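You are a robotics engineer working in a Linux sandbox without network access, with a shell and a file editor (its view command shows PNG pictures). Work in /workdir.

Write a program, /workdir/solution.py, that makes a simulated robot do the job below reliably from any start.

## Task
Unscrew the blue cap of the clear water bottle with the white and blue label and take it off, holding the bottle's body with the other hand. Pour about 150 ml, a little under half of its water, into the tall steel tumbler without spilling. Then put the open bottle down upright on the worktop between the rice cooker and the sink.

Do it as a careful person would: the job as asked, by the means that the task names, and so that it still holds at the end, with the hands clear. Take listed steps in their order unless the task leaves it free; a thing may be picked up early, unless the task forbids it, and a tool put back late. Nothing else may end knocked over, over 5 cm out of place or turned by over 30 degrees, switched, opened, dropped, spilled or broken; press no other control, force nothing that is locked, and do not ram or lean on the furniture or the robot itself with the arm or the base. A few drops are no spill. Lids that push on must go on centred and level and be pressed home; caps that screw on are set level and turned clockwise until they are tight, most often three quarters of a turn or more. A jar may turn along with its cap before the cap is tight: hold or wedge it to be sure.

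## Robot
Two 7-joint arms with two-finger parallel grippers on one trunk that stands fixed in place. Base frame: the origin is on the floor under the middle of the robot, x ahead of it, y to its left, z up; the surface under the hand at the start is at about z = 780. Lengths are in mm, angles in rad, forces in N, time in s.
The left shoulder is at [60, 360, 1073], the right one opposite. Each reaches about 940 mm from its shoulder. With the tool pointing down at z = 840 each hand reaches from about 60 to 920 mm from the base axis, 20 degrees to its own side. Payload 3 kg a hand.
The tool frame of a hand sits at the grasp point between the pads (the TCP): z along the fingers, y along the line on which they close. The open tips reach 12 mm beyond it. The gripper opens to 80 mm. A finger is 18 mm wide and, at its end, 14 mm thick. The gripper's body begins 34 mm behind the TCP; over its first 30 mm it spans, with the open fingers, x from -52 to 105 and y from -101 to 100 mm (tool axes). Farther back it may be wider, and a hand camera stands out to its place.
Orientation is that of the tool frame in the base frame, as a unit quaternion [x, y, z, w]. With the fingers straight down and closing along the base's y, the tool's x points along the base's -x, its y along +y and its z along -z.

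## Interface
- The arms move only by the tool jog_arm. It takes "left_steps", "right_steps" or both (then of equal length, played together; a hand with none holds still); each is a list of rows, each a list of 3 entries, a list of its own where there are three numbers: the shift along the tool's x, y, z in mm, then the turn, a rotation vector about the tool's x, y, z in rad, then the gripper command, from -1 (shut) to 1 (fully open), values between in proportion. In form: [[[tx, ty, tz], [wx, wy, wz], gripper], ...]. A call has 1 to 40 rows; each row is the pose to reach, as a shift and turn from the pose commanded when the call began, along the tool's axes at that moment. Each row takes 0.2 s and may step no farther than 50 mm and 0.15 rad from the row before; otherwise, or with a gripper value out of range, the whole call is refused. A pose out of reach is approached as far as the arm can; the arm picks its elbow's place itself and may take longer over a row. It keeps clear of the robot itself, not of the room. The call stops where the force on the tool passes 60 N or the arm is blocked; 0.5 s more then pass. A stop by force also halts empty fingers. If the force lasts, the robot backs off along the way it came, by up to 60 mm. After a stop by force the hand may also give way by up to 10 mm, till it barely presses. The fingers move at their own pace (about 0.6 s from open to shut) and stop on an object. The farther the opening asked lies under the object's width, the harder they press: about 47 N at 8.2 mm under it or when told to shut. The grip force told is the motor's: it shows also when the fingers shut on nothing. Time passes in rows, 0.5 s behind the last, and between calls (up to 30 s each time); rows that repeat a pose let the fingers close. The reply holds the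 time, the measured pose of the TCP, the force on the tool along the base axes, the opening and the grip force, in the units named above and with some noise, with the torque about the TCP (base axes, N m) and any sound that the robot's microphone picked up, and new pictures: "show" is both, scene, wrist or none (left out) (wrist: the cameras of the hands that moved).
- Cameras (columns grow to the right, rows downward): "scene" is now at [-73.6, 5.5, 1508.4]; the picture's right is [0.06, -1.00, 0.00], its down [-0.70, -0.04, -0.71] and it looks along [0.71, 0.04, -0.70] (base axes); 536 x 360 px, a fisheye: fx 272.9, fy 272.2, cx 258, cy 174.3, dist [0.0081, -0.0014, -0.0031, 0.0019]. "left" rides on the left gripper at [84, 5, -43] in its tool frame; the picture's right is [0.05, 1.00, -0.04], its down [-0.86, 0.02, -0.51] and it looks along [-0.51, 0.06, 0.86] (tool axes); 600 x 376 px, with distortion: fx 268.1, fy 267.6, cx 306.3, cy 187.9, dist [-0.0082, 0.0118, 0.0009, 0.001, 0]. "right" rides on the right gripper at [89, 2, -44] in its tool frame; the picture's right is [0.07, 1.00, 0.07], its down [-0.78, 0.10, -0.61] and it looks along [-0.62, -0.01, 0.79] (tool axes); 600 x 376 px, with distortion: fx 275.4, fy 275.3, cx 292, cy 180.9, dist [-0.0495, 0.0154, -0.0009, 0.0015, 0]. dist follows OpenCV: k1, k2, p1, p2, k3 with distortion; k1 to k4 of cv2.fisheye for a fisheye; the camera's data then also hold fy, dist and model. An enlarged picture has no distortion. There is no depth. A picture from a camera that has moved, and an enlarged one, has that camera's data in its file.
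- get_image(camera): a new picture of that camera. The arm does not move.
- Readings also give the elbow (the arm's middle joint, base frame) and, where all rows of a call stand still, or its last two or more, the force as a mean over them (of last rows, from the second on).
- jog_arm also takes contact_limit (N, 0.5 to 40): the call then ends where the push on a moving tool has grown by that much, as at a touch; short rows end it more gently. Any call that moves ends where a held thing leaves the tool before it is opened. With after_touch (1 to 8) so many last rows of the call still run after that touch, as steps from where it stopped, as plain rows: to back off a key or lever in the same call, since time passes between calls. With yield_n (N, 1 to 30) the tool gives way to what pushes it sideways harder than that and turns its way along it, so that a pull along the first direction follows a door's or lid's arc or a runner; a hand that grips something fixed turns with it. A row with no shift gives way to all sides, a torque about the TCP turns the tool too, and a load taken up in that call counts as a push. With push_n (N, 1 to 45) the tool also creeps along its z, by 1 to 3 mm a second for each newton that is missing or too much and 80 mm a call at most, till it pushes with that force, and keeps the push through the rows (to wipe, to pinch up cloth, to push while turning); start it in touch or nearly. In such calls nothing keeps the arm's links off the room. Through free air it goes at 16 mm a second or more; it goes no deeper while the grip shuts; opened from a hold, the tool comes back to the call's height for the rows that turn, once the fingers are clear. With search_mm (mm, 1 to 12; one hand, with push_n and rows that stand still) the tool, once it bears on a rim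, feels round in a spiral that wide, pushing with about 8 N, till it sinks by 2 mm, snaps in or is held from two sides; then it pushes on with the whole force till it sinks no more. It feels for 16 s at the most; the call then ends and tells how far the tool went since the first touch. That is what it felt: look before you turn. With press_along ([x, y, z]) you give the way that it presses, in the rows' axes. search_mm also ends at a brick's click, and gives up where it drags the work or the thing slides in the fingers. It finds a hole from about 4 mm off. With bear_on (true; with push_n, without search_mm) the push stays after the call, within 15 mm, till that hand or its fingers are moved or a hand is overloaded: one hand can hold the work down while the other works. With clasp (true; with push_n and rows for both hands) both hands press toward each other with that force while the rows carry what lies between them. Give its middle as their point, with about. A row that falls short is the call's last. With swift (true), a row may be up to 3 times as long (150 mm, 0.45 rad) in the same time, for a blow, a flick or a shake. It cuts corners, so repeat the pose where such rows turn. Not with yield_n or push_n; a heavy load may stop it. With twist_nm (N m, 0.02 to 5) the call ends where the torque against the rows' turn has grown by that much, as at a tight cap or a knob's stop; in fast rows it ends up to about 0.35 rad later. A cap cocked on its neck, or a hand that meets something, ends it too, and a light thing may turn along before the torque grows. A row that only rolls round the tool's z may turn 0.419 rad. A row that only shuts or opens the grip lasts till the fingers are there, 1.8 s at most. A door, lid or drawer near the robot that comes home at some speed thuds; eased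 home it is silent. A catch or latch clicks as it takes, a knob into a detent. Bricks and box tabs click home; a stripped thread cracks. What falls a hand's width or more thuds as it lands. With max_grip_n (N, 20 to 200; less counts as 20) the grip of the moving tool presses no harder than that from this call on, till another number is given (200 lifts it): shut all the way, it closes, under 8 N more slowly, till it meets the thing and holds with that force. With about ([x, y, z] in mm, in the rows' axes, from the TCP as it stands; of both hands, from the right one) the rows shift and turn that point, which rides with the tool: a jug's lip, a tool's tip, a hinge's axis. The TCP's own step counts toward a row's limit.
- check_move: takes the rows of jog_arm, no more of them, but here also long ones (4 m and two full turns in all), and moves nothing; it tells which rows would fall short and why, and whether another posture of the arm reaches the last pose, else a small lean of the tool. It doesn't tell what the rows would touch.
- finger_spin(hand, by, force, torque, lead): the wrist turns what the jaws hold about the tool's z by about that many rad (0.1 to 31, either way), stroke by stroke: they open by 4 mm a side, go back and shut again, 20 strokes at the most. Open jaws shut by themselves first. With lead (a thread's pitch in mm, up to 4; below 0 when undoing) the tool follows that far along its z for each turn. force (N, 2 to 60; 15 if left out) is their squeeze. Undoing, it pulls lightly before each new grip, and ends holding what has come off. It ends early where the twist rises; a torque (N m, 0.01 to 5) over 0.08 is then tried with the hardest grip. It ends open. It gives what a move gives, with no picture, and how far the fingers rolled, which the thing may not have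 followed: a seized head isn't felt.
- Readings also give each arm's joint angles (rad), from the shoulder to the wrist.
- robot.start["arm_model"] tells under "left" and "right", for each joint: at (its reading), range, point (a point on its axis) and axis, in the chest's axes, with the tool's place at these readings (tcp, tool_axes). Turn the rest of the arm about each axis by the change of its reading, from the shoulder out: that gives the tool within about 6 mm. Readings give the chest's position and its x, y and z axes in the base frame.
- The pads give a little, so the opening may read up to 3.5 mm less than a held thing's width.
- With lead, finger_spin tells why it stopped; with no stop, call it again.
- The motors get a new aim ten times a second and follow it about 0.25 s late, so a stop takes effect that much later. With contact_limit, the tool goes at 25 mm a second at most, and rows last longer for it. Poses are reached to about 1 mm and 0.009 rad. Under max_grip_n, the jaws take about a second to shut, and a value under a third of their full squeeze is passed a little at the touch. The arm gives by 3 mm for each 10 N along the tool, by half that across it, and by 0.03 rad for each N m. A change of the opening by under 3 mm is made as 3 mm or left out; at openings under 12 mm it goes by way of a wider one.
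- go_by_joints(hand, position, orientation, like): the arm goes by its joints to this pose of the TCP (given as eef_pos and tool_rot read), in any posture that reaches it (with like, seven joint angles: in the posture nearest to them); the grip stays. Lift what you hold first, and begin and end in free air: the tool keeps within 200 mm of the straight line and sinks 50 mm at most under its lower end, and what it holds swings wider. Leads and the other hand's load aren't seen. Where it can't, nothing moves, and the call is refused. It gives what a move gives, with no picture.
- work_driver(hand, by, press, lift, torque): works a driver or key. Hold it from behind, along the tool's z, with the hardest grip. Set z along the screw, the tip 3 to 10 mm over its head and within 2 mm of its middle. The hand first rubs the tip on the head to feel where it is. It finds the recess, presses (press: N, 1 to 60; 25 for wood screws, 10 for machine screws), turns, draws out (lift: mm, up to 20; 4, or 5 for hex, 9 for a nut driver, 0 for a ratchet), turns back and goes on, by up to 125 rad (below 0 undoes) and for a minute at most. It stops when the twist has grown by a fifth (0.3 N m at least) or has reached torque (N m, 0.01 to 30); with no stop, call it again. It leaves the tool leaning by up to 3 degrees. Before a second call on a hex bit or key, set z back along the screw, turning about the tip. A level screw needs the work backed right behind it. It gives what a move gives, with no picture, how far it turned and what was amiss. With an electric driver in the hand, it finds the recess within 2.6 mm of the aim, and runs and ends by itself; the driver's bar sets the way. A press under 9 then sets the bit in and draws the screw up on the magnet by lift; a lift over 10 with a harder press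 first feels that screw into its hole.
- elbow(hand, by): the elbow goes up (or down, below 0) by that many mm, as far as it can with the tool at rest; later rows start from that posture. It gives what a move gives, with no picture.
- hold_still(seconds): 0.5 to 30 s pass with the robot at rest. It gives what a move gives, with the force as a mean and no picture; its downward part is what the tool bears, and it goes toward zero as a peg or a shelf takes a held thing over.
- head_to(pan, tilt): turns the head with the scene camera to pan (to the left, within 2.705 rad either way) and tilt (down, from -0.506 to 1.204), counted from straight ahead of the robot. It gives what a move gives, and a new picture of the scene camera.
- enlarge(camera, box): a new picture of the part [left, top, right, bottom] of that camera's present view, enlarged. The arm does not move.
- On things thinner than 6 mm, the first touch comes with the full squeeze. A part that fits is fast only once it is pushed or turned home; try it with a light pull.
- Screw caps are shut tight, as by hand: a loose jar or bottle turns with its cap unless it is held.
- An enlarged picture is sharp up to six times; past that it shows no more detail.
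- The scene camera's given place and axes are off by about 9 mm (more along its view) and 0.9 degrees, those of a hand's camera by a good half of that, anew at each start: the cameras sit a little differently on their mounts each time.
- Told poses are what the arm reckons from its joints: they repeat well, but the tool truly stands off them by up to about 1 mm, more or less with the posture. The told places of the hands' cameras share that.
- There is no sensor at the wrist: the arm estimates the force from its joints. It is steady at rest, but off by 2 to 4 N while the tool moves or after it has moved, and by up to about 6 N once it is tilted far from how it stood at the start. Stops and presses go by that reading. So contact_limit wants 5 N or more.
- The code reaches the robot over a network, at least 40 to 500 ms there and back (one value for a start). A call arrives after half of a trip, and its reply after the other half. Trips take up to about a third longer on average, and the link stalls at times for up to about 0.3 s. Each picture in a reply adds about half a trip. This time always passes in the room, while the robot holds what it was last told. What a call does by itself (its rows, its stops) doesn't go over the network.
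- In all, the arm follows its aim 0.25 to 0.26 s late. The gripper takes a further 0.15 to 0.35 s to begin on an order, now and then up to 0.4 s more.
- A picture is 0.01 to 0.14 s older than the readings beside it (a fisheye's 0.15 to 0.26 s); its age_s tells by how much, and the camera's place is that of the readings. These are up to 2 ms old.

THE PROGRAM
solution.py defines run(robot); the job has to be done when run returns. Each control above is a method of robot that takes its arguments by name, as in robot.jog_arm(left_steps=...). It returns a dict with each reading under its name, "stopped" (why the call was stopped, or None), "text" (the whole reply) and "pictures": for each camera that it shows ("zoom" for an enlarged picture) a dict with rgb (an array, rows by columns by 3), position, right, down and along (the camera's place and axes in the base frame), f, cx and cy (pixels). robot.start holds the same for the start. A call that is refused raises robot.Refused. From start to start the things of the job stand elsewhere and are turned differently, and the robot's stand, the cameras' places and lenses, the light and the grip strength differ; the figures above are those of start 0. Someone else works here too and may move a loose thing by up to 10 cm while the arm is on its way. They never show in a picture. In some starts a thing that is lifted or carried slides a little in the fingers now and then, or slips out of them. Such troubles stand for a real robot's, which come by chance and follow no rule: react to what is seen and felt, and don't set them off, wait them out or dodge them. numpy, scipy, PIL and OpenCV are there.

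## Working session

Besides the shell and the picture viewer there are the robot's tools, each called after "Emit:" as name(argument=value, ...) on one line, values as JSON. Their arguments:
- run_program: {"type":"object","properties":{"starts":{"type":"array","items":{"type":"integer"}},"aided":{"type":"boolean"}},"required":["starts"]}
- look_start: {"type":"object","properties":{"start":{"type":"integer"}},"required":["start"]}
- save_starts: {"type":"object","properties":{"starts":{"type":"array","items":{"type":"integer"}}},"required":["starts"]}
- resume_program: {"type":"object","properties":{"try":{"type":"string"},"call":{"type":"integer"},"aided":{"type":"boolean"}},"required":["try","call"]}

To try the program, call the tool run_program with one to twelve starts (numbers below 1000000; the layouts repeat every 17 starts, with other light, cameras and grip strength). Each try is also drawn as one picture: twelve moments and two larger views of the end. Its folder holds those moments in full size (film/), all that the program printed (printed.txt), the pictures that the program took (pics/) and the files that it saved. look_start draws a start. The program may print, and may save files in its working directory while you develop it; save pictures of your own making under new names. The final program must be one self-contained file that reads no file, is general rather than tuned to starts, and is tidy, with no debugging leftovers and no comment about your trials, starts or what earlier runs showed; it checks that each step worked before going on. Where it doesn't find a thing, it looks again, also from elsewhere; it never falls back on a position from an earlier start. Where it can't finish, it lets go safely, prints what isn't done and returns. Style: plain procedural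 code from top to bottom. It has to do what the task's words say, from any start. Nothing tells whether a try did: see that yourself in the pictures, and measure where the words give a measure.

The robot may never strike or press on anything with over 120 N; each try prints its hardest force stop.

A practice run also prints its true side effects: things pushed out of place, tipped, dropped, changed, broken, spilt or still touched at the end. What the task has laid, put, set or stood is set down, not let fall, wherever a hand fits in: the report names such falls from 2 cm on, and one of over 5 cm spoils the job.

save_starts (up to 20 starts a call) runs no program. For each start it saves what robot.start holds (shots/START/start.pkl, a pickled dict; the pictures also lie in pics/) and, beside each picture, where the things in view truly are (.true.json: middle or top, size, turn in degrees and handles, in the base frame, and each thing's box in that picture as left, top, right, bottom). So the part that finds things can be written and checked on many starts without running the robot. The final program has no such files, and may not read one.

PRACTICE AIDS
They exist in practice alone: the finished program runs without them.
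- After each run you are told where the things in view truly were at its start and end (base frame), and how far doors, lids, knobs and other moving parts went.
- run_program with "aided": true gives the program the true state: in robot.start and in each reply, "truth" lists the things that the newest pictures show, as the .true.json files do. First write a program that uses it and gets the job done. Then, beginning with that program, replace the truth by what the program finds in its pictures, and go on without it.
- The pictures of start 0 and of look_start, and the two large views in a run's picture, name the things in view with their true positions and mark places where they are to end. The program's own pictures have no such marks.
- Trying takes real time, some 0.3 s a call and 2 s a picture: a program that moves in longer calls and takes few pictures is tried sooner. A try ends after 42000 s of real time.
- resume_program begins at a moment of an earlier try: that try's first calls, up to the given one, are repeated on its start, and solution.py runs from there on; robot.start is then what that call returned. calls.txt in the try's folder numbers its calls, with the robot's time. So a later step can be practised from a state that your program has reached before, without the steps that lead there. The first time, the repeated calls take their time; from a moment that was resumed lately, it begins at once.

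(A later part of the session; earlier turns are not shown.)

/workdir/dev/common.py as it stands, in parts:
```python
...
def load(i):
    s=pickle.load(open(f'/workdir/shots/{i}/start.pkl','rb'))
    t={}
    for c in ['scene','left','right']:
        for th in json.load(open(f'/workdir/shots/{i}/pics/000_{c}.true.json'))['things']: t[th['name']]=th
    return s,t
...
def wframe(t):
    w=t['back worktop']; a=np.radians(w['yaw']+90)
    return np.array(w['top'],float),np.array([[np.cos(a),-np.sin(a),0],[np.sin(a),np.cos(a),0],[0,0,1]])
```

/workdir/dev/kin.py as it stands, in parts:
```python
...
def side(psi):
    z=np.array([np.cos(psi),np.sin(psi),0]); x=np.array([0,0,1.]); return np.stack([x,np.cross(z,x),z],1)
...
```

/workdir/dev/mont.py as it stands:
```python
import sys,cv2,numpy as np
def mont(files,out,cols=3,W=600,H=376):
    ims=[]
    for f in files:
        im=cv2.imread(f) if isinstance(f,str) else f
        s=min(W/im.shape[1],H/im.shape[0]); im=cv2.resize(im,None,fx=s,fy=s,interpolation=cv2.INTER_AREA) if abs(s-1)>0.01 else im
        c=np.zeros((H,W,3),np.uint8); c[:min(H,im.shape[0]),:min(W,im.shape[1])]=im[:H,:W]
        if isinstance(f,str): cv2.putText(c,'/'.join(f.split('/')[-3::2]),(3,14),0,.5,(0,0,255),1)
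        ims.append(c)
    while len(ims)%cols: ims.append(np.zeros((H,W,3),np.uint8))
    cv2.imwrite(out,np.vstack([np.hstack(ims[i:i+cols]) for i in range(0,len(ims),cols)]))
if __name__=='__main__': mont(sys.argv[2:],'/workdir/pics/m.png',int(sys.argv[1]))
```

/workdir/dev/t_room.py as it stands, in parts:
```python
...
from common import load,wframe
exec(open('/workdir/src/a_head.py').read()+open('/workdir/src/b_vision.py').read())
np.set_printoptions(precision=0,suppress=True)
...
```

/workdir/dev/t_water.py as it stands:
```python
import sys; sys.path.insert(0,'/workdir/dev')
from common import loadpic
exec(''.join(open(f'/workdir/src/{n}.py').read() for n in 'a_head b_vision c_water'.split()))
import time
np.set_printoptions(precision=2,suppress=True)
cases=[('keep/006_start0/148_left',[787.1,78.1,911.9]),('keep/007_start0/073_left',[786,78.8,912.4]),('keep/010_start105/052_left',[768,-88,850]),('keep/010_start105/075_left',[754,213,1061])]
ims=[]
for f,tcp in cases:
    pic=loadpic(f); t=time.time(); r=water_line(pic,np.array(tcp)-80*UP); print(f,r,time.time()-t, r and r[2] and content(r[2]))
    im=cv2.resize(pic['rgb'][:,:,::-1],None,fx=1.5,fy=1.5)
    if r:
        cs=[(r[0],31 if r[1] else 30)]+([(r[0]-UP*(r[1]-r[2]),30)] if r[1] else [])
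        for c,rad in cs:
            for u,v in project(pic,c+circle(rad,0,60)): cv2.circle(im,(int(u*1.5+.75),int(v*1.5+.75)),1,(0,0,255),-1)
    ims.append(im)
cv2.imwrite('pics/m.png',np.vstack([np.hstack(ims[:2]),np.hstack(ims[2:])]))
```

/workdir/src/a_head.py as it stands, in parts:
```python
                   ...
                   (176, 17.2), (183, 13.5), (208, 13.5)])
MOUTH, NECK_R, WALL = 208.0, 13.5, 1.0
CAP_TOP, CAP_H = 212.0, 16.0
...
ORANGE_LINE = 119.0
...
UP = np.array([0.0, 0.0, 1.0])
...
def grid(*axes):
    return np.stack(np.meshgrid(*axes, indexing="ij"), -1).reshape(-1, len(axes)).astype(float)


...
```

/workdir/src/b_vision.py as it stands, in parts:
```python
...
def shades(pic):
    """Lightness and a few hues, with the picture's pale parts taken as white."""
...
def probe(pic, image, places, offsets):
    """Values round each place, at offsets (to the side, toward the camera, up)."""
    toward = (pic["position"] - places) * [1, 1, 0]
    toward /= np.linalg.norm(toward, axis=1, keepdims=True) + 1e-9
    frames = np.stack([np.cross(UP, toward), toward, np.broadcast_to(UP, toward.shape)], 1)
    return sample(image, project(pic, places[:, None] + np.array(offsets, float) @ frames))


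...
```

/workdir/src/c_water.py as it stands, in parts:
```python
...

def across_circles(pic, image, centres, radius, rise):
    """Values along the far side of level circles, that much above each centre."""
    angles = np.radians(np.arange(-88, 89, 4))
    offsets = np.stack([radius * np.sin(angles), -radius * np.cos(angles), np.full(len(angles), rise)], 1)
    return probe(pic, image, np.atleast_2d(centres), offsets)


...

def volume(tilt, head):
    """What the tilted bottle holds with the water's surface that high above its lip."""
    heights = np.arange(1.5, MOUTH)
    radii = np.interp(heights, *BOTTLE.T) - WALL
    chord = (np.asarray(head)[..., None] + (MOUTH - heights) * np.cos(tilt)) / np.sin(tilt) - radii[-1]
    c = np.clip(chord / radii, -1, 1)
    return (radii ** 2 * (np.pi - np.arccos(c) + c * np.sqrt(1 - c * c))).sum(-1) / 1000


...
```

View /workdir/pics/m.png

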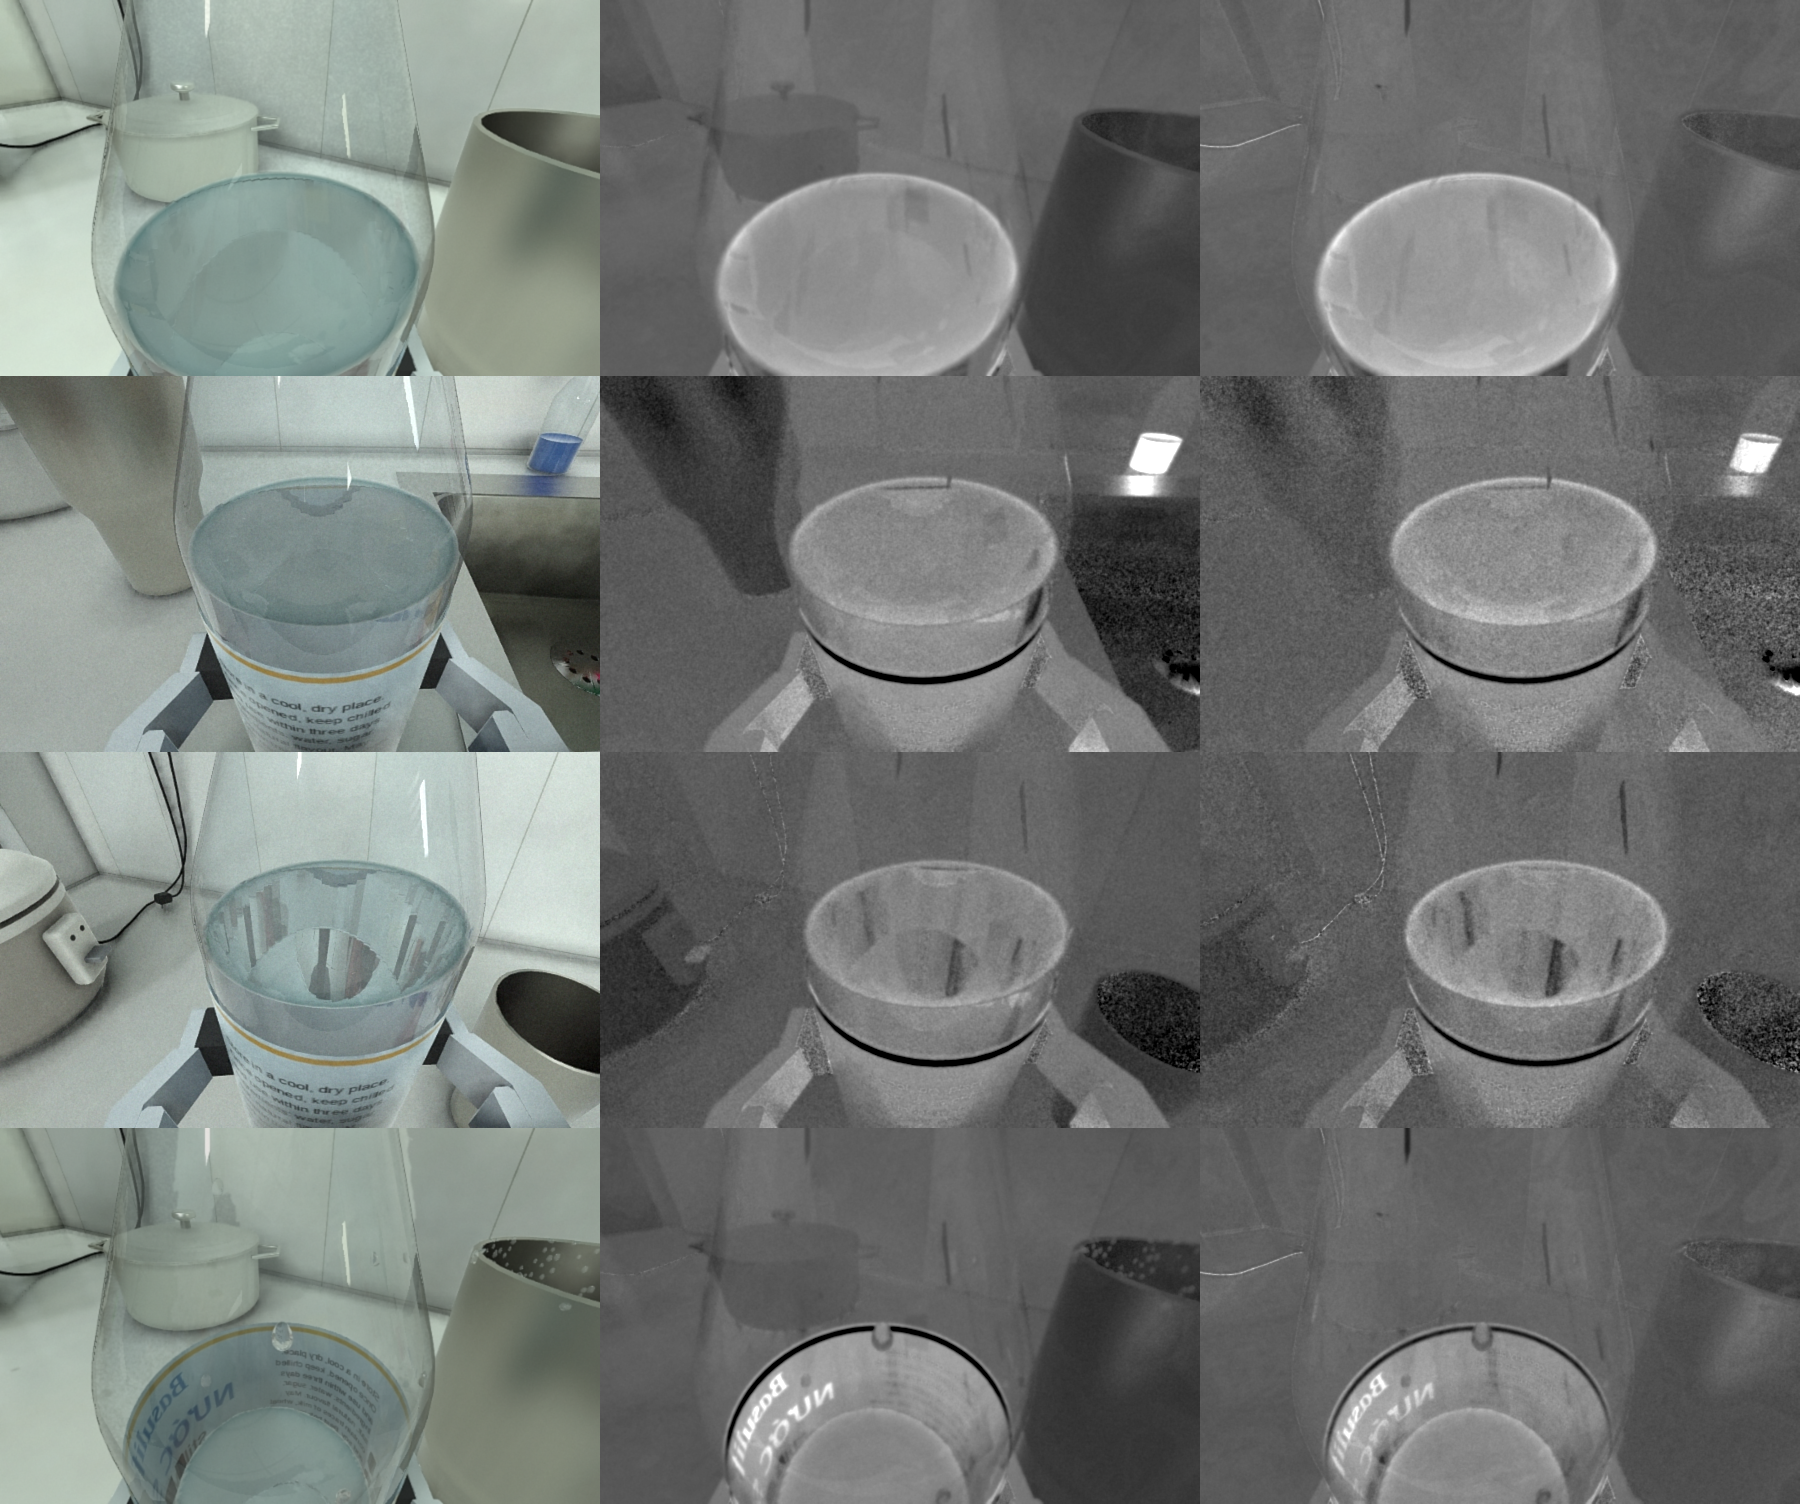

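```bash
cd /workdir; ls runs/010_start103/pics | grep png | tr '\n' ' '; cat runs/010_start103/printed.txt | cut -c1-200 | tail -32; python3 dev/mont.py 3 $(ls runs/010_start103/pics/*.png | grep -v zoom | tail -12); python3 - <<'E'
import sys; sys.path.insert(0,'/workdir/dev')
from common import *
from scipy.spatial.transform import Rotation
np.set_printoptions(precision=2,suppress=True,linewidth=200)
P=[];A=[]
for i in list(range(54))+[69,70,86]:
    s,t=load(i)
    for h in ('left','right'):
        R=Rotation.from_quat(s[h+'_tool_rot']).as_matrix(); p=s['pictures'][h]
        P.append((p['position']-np.array(s[h+'_eef_pos']))@R); a=np.array(p['along'])@R; A.append([np.degrees(np.arctan2(-a[0],a[2])),np.degrees(a[1]),p['f'],p['cy']])
    if i<17:
        o,W=wframe(t); print(i,'robot at',(-o@W).round(0),'heading',np.degrees(np.arctan2(W[0,1],W[0,0])).round(0),'L',((s['left_eef_pos']-o)@W).round(0),'R',((s['right_eef_pos']-o)@W).round(0),'B',((t['water bottle']['centre']-o)@W).round(0)[:2],'U',((t['steel tumbler']['centre']-o)@W).round(0)[:2])
P=np.array(P);A=np.array(A)
for X in (P,A): print(X.mean(0),X.std(0),X.min(0),X.max(0))
E
```

```text
000_left.png 000_right.png 000_scene.png 001_scene.png 002_zoom.png 003_scene.png 004_zoom.png 005_left.png 006_zoom.png 007_left.png 008_zoom.png 009_right.png 010_right.png 011_scene.png 012_scene.png 013_scene.png 014_left.png 015_right.png 017_left.png 019_left.png 022_left.png 024_right.png 026_right.png 028_right.png 030_scene.png 031_scene.png 032_scene.png 033_scene.png 034_scene.png 035_scene.png          -> err [-15.7 -16.6   3.3] sd [15.9 16.1  9.5]
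   look left cap guess [-1.  4.  3.] fit [-1.7  3.1  3.9]
         -> err [-5.4  1.4  5.5] sd [6.6 4.5 6.3]
   look left tumbler guess [ -1. -12.   6.] fit [-11.3  -7.6  13.2]
         -> err [-9.1 -6.1  9.5] sd [6.  6.  4.9]
   look right cap not seen
   look right tumbler not seen
#16 jog_arm left rows 3 t=5.4 real 2 [320.1, 438.5, 1257.5] q [-0.39 -0.87  0.06  2.33  0.04  1.68  0.45] F [-0.5, 0.2, -0.9] w 79.9 0.0 
#18 jog_arm left rows 5 t=7.3 real 2 [320.0, 438.2, 1257.9] q [ 0.12 -0.91 -0.23  2.32 -0.18  1.71 -0.85] F [-0.5, 0.6, -0.1] w 79.9 0.0 
#20 jog_arm left rows 3 t=8.8 real 2 [320.3, 438.5, 1256.9] q [-0.14 -0.88 -0.09  2.33 -0.07  1.68 -0.2 ] F [-0.9, 0.7, -0.3] w 79.9 0.1 
#22 jog_arm right rows 3 t=10.3 real 2 [483.8, 35.3, 1246.9] q [ 0.67  0.07  0.08  1.52 -0.01  1.54  1.56] F [0.2, -0.9, 0.2] w 79.9 0.2 
#24 jog_arm right rows 5 t=12.3 real 2 [483.9, 35.1, 1247.0] q [ 0.61  0.07  0.14  1.52 -0.01  1.54 -0.04] F [1.1, -1.9, -1.8] w 79.9 0.2 
#26 jog_arm right rows 3 t=13.8 real 2 [483.9, 35.2, 1246.8] q [ 0.63  0.07  0.13  1.53 -0.01  1.54  0.76] F [1.8, -0.5, 0.8] w 79.9 0.1 
#28 head_to left rows 0 t=15.8 real 3 [320.3, 438.2, 1257.4] q [-0.14 -0.88 -0.09  2.33 -0.07  1.68 -0.2 ] F [-0.4, 0.4, 0.0] w 79.9 0.0 
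#30 head_to left rows 0 t=17.8 real 3 [320.3, 438.2, 1257.4] q [-0.14 -0.88 -0.09  2.33 -0.07  1.68 -0.2 ] F [-0.4, 0.3, 0.0] w 79.9 0.0 
#32 head_to left rows 0 t=20.2 real 3 [320.3, 438.2, 1257.4] q [-0.14 -0.88 -0.09  2.33 -0.07  1.68 -0.2 ] F [-0.4, 0.3, -0.1] w 79.9 0.1 
Traceback (most recent call last):
  File "solution.py", line 1028, in run
    _run(Spy(robot))
    ~~~~^^^^^^^^^^^^
  File "solution.py", line 979, in run
    survey(job)
    ~~~~~~^^^^^
  File "solution.py", line 672, in survey
    cooker = search(job, "rice cooker", lambda camera: cooker_middle(picture(job, camera), job.edge, sink))
  File "solution.py", line 631, in search
    raise Failed(f"the {name} was not found")
<run_path>.Failed: the rice cooker was not found
0 robot at [-751. -258. -780.] heading 7.0 L [-200.   95.  454.] R [-109. -462.  522.] B [  -3. -277.] U [ 123. -178.]
1 robot at [-753. -278. -774.] heading -44.0 L [-128. -155.  425.] R [-377. -586.  462.] B [ -46. -310.] U [ 255. -116.]
2 robot at [-728. -518. -786.] heading 38.0 L [-336. -119.  474.] R [ -46. -538.  515.] B [ -23. -284.] U [ 91. -65.]
3 robot at [-807. -219. -770.] heading -1.0 L [-210.   -4.  497.] R [-293. -505.  470.] B [ -41. -321.] U [  92. -167.]
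4 robot at [-739. -321. -780.] heading -1.0 L [-151.   49.  454.] R [-216. -468.  428.] B [ -47. -315.] U [ 142. -224.]
5 robot at [-721. -305. -785.] heading 4.0 L [-176.  -28.  465.] R [-244. -393.  522.] B [ -29. -270.] U [ 183. -113.]
6 robot at [-749. -287. -782.] heading -4.0 L [-274.  -51.  528.] R [-228. -466.  506.] B [ -48. -291.] U [ 225. -130.]
7 robot at [-746. -289. -778.] heading 4.0 L [-227.  -46.  499.] R [-156. -440.  519.] B [ -10. -290.] U [209. -91.]
8 robot at [-741. -249. -772.] heading -4.0 L [-139.   59.  440.] R [-227. -446.  460.] B [ -28. -301.] U [  98. -126.]
9 robot at [-726. -343. -780.] heading 2.0 L [-196.  -64.  494.] R [-142. -463.  519.] B [ -25. -298.] U [ 227. -216.]
10 robot at [-719. -245. -775.] heading -0.0 L [-216.  -26.  482.] R [-182. -391.  477.] B [ -55. -282.] U [ 60. -87.]
11 robot at [-716. -292. -779.] heading -3.0 L [-202.   34.  456.] R [-239. -380.  531.] B [ -69. -277.] U [263. -63.]
12 robot at [-737. -258. -786.] heading -7.0 L [-165.  108.  435.] R [-146. -498.  460.] B [ -30. -302.] U [131. -45.]
13 robot at [-756. -285. -777.] heading 4.0 L [-167.   80.  458.] R [-134. -433.  500.] B [ -48. -308.] U [ 157. -162.]
14 robot at [-710. -238. -775.] heading -5.0 L [-260.   37.  480.] R [-201. -369.  422.] B [ -86. -284.] U [ 129. -166.]
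15 robot at [-726. -280. -773.] heading 5.0 L [-287.  -75.  530.] R [-260. -415.  513.] B [  14. -287.] U [132. -62.]
16 robot at [-732. -240. -776.] heading 2.0 L [-199.   13.  431.] R [ -92. -430.  488.] B [ -37. -300.] U [235. -69.]
[ 88.18   0.37 -45.96] [3.46 3.73 2.21] [ 80.4  -6.5 -50.2] [ 95.4   6.7 -41.3]
[ 34.12   0.07 284.24 187.64] [ 2.75  2.14 20.34  5.4 ] [ 29.54  -4.06 240.2  176.7 ] [ 39.17   4.08 327.5  199.3 ]
```

View /workdir/pics/m.png

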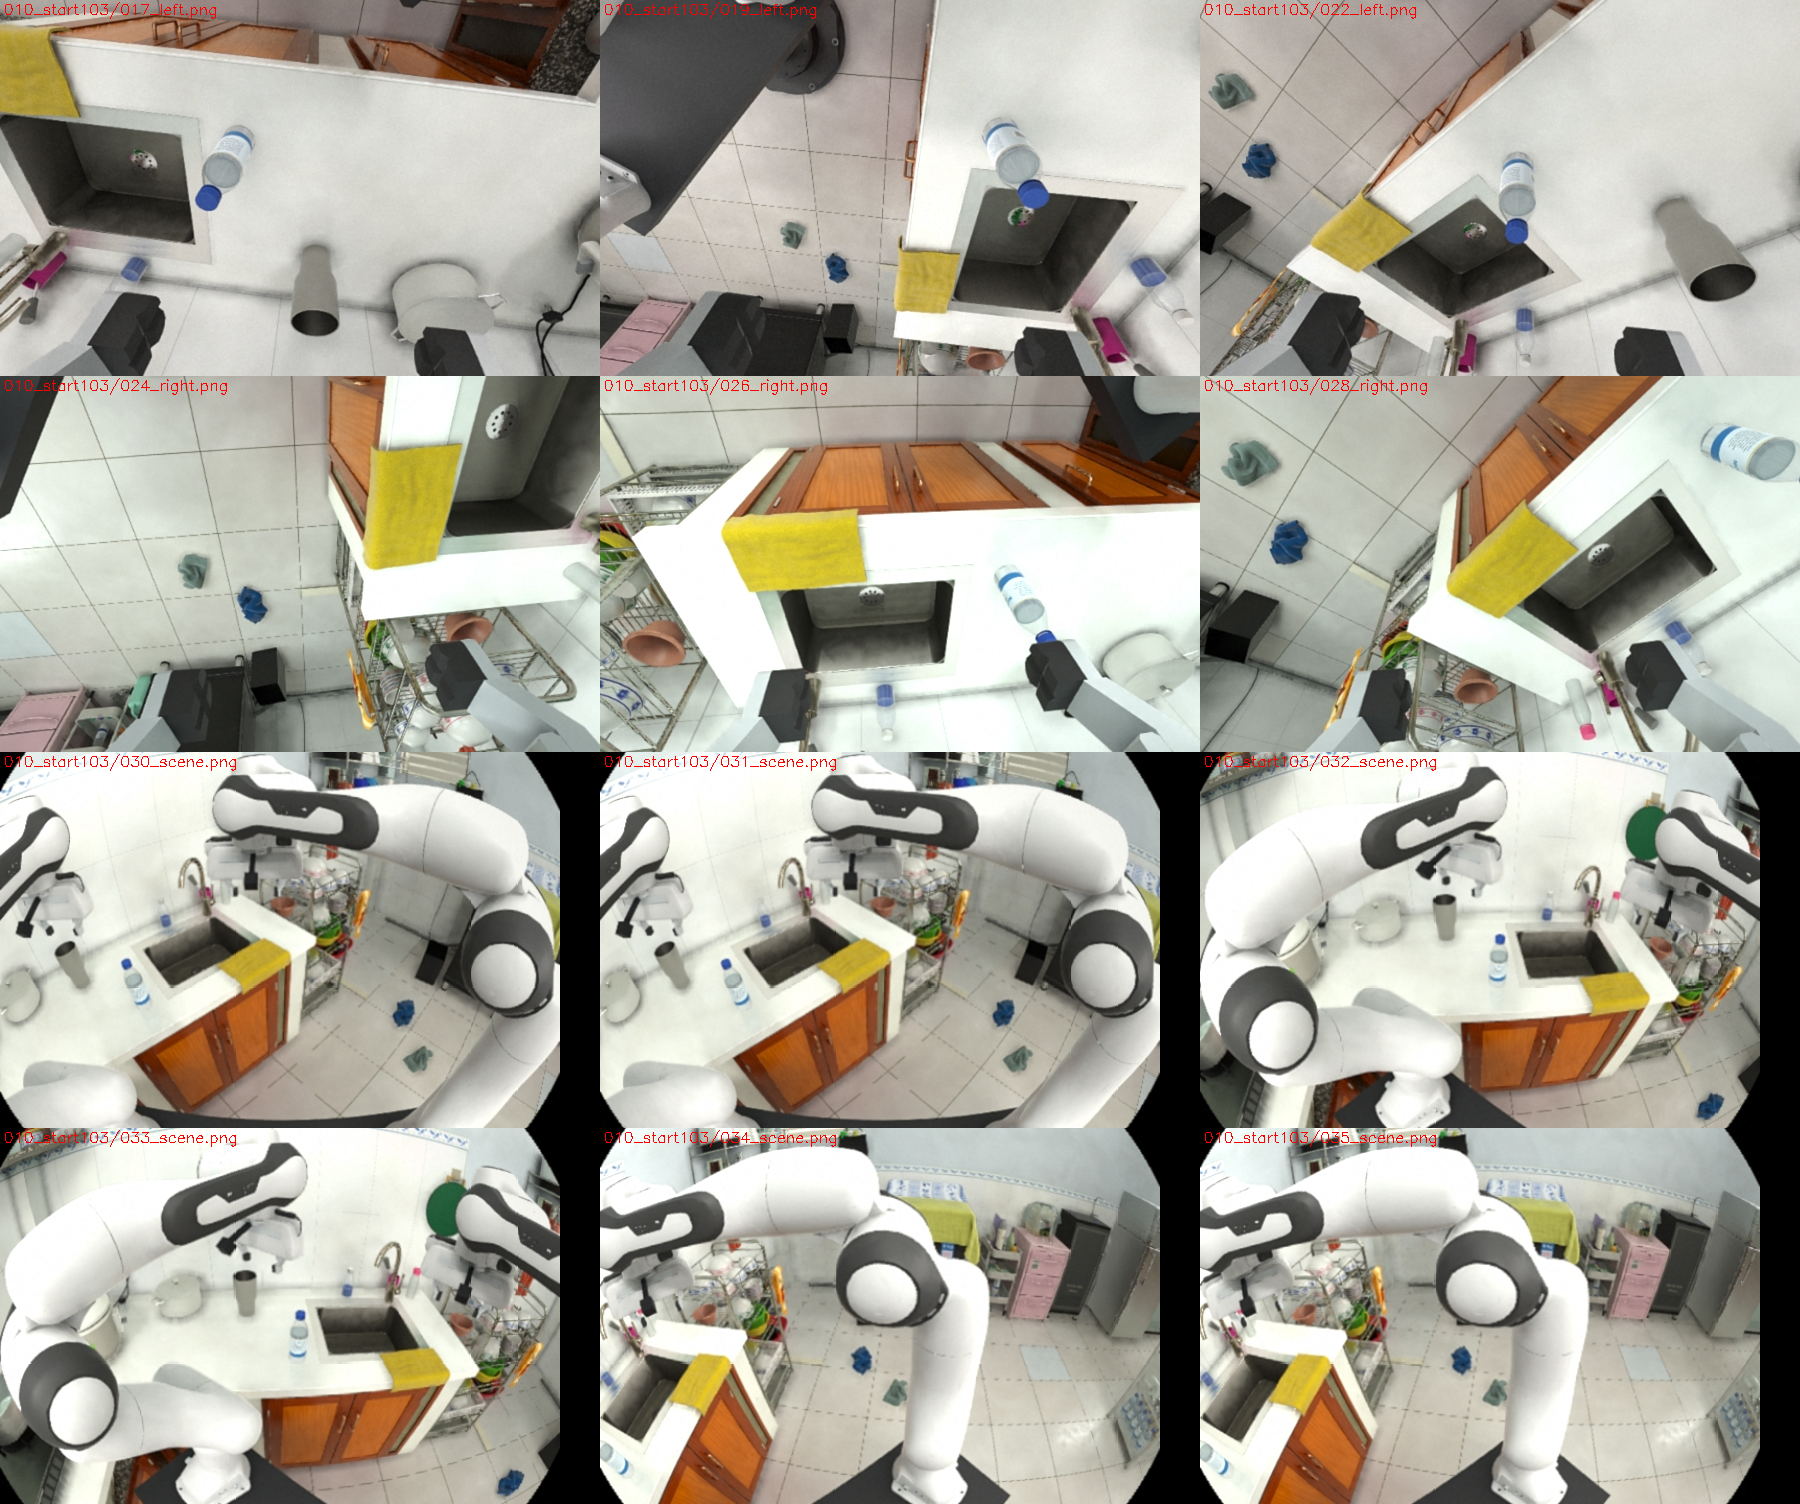

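```bash
cd /workdir; cp -r src keep/src_010; python3 - <<'E'
import re
p='src/c_water.py'; s=open(p).read()
a=s.index('def across_circles'); b=s.index('def volume')
s=s[:a]+'''def round_circles(pic, image, centres, radius, out, span):
    """Values just outside level circles as seen from above, up to span degrees from their far side."""
    angles = np.radians(np.arange(-span, span + 1, 4))
    offsets = np.stack([(radius + out) * np.sin(angles), -(radius + out) * np.cos(angles), out * np.cos(angles)], 1)
    return probe(pic, image, np.atleast_2d(centres), offsets)


def best_centre(score, centres):
    best = minimize(lambda c: -score(c)[0], centres[0], method="Nelder-Mead",
                    options={"initial_simplex": centres[score(centres).argmax()] + np.eye(4, 3), "xatol": 0.05})
    return best.x, -best.fun


def water_line(pic, foot):
    """From the holder's camera: a point on the bottle's axis, its height in the bottle and the water's.

    The point is the middle of the label's orange line or, where water covers that, of the water's
    surface; then the heights are None. Gives None if no bottle stands near that foot.
    """
    shade = shades(pic)

    def step(hue, centres, radius, one, other, span):
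        return np.nan_to_num(round_circles(pic, shade[hue], centres, radius, one, span)
                             - round_circles(pic, shade[hue], centres, radius, other, span))

    def orange(centres):
        return np.minimum(*[step("blue", centres, BODY_R, out, 0, 104) for out in (-1.5, 1.5)]).mean(1)

    def surface(centres):
        return np.clip(step("wood", centres, BODY_R - WALL, 0.7, -0.7, 176), -0.03, 0.06).mean(1)

    shifts = np.arange(-14, 15, 1.75)
    line, line_score = best_centre(orange, foot + grid(shifts, shifts, ORANGE_LINE + np.arange(-25, 9, 1.25)))
    water, water_score = best_centre(surface, foot + grid(shifts, shifts, np.arange(100, 146, 1.5)))
    print("   water_line", (line - foot).round(1), round(line_score, 3), (water - foot).round(1), round(water_score, 3))  # DEV
    if line_score < 0.06:
        return (water, None, None) if water_score > 0.018 else None
    depths = np.arange(3, 85, 0.25)
    shine = np.median(step("light", line - depths[:, None] * UP, BODY_R - WALL, -0.5, 0.5, 88), axis=1)
    print("   depth", depths[shine.argmax()], shine.max().round(3), np.sort(shine[np.abs(depths - depths[shine.argmax()]) > 4])[-1].round(3))  # DEV
    return line, ORANGE_LINE, ORANGE_LINE - depths[shine.argmax()]


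'''+s[b:]
open(p,'w').write(s)
p='src/a_head.py'; s=open(p).read()
s=s.replace("MOUTH, NECK_R, WALL = 208.0, 13.5, 1.0","MOUTH, NECK_R, BODY_R, WALL = 208.0, 13.5, 31.0, 1.0")
open(p,'w').write(s)
E
sed -i "s#^cases=.*#cases=[('keep/006_start0/148_left',[787.1,78.1,911.9]),('keep/006_start0/052_left',[786.7,78.5,912.1]),('keep/010_start105/052_left',[773,-88,850]),('keep/010_start105/075_left',[759,213,1061]),('keep/007_start0/073_left',[786,78.8,912.4]),('keep/010_start105/086_left',[758,217,1063]),('runs/010_start105/pics/043_left',[690,-104,970])]#; s/np.hstack(ims\[2:\])/np.hstack(ims[2:4])/" dev/t_water.py; python3 dev/t_water.py
```

```text
   water_line [  4.7  -1.2 112.4] 0.182 [  3.8  -1.6 113. ] 0.035
   depth 35.75 0.079 0.067
keep/006_start0/148_left (array([791.8 ,  76.88, 944.32]), 119.0, np.float64(83.25)) 0.38878941535949707 228.4551460021485
   water_line [ 13.1   0.1 109.8] -0.0 [  4.7  -1.2 123.6] 0.05
keep/006_start0/052_left (array([791.41,  77.29, 955.67]), None, None) 0.29459166526794434 None
   water_line [ 13.2   0.1 126. ] 0.006 [  6.   -0.9 132.6] 0.038
keep/010_start105/052_left (array([779.04, -88.89, 902.59]), None, None) 0.2966587543487549 None
   water_line [ -7.2 -13.9 105.6] 0.003 [  6.8   0.2 130.5] 0.04
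keep/010_start105/075_left (array([ 765.79,  213.16, 1111.52]), None, None) 0.3056344985961914 None
   water_line [  4.9  -1.3 112.5] 0.189 [  3.7  -1.9 113.2] 0.037
   depth 35.75 0.151 0.065
keep/007_start0/073_left (array([790.93,  77.5 , 944.9 ]), 119.0, np.float64(83.25)) 0.27606725692749023 228.4551460021485
   water_line [ 12.9   4.9 123.5] 0.007 [  6.3   1.5 131.1] 0.035
keep/010_start105/086_left (array([ 764.3 ,  218.48, 1114.12]), None, None) 0.28783416748046875 None
   water_line [18.7  6.2 93. ] 0.009 [ 10.2  -7.  143.6] 0.009
runs/010_start105/pics/043_left None 0.3133206367492676 None
```

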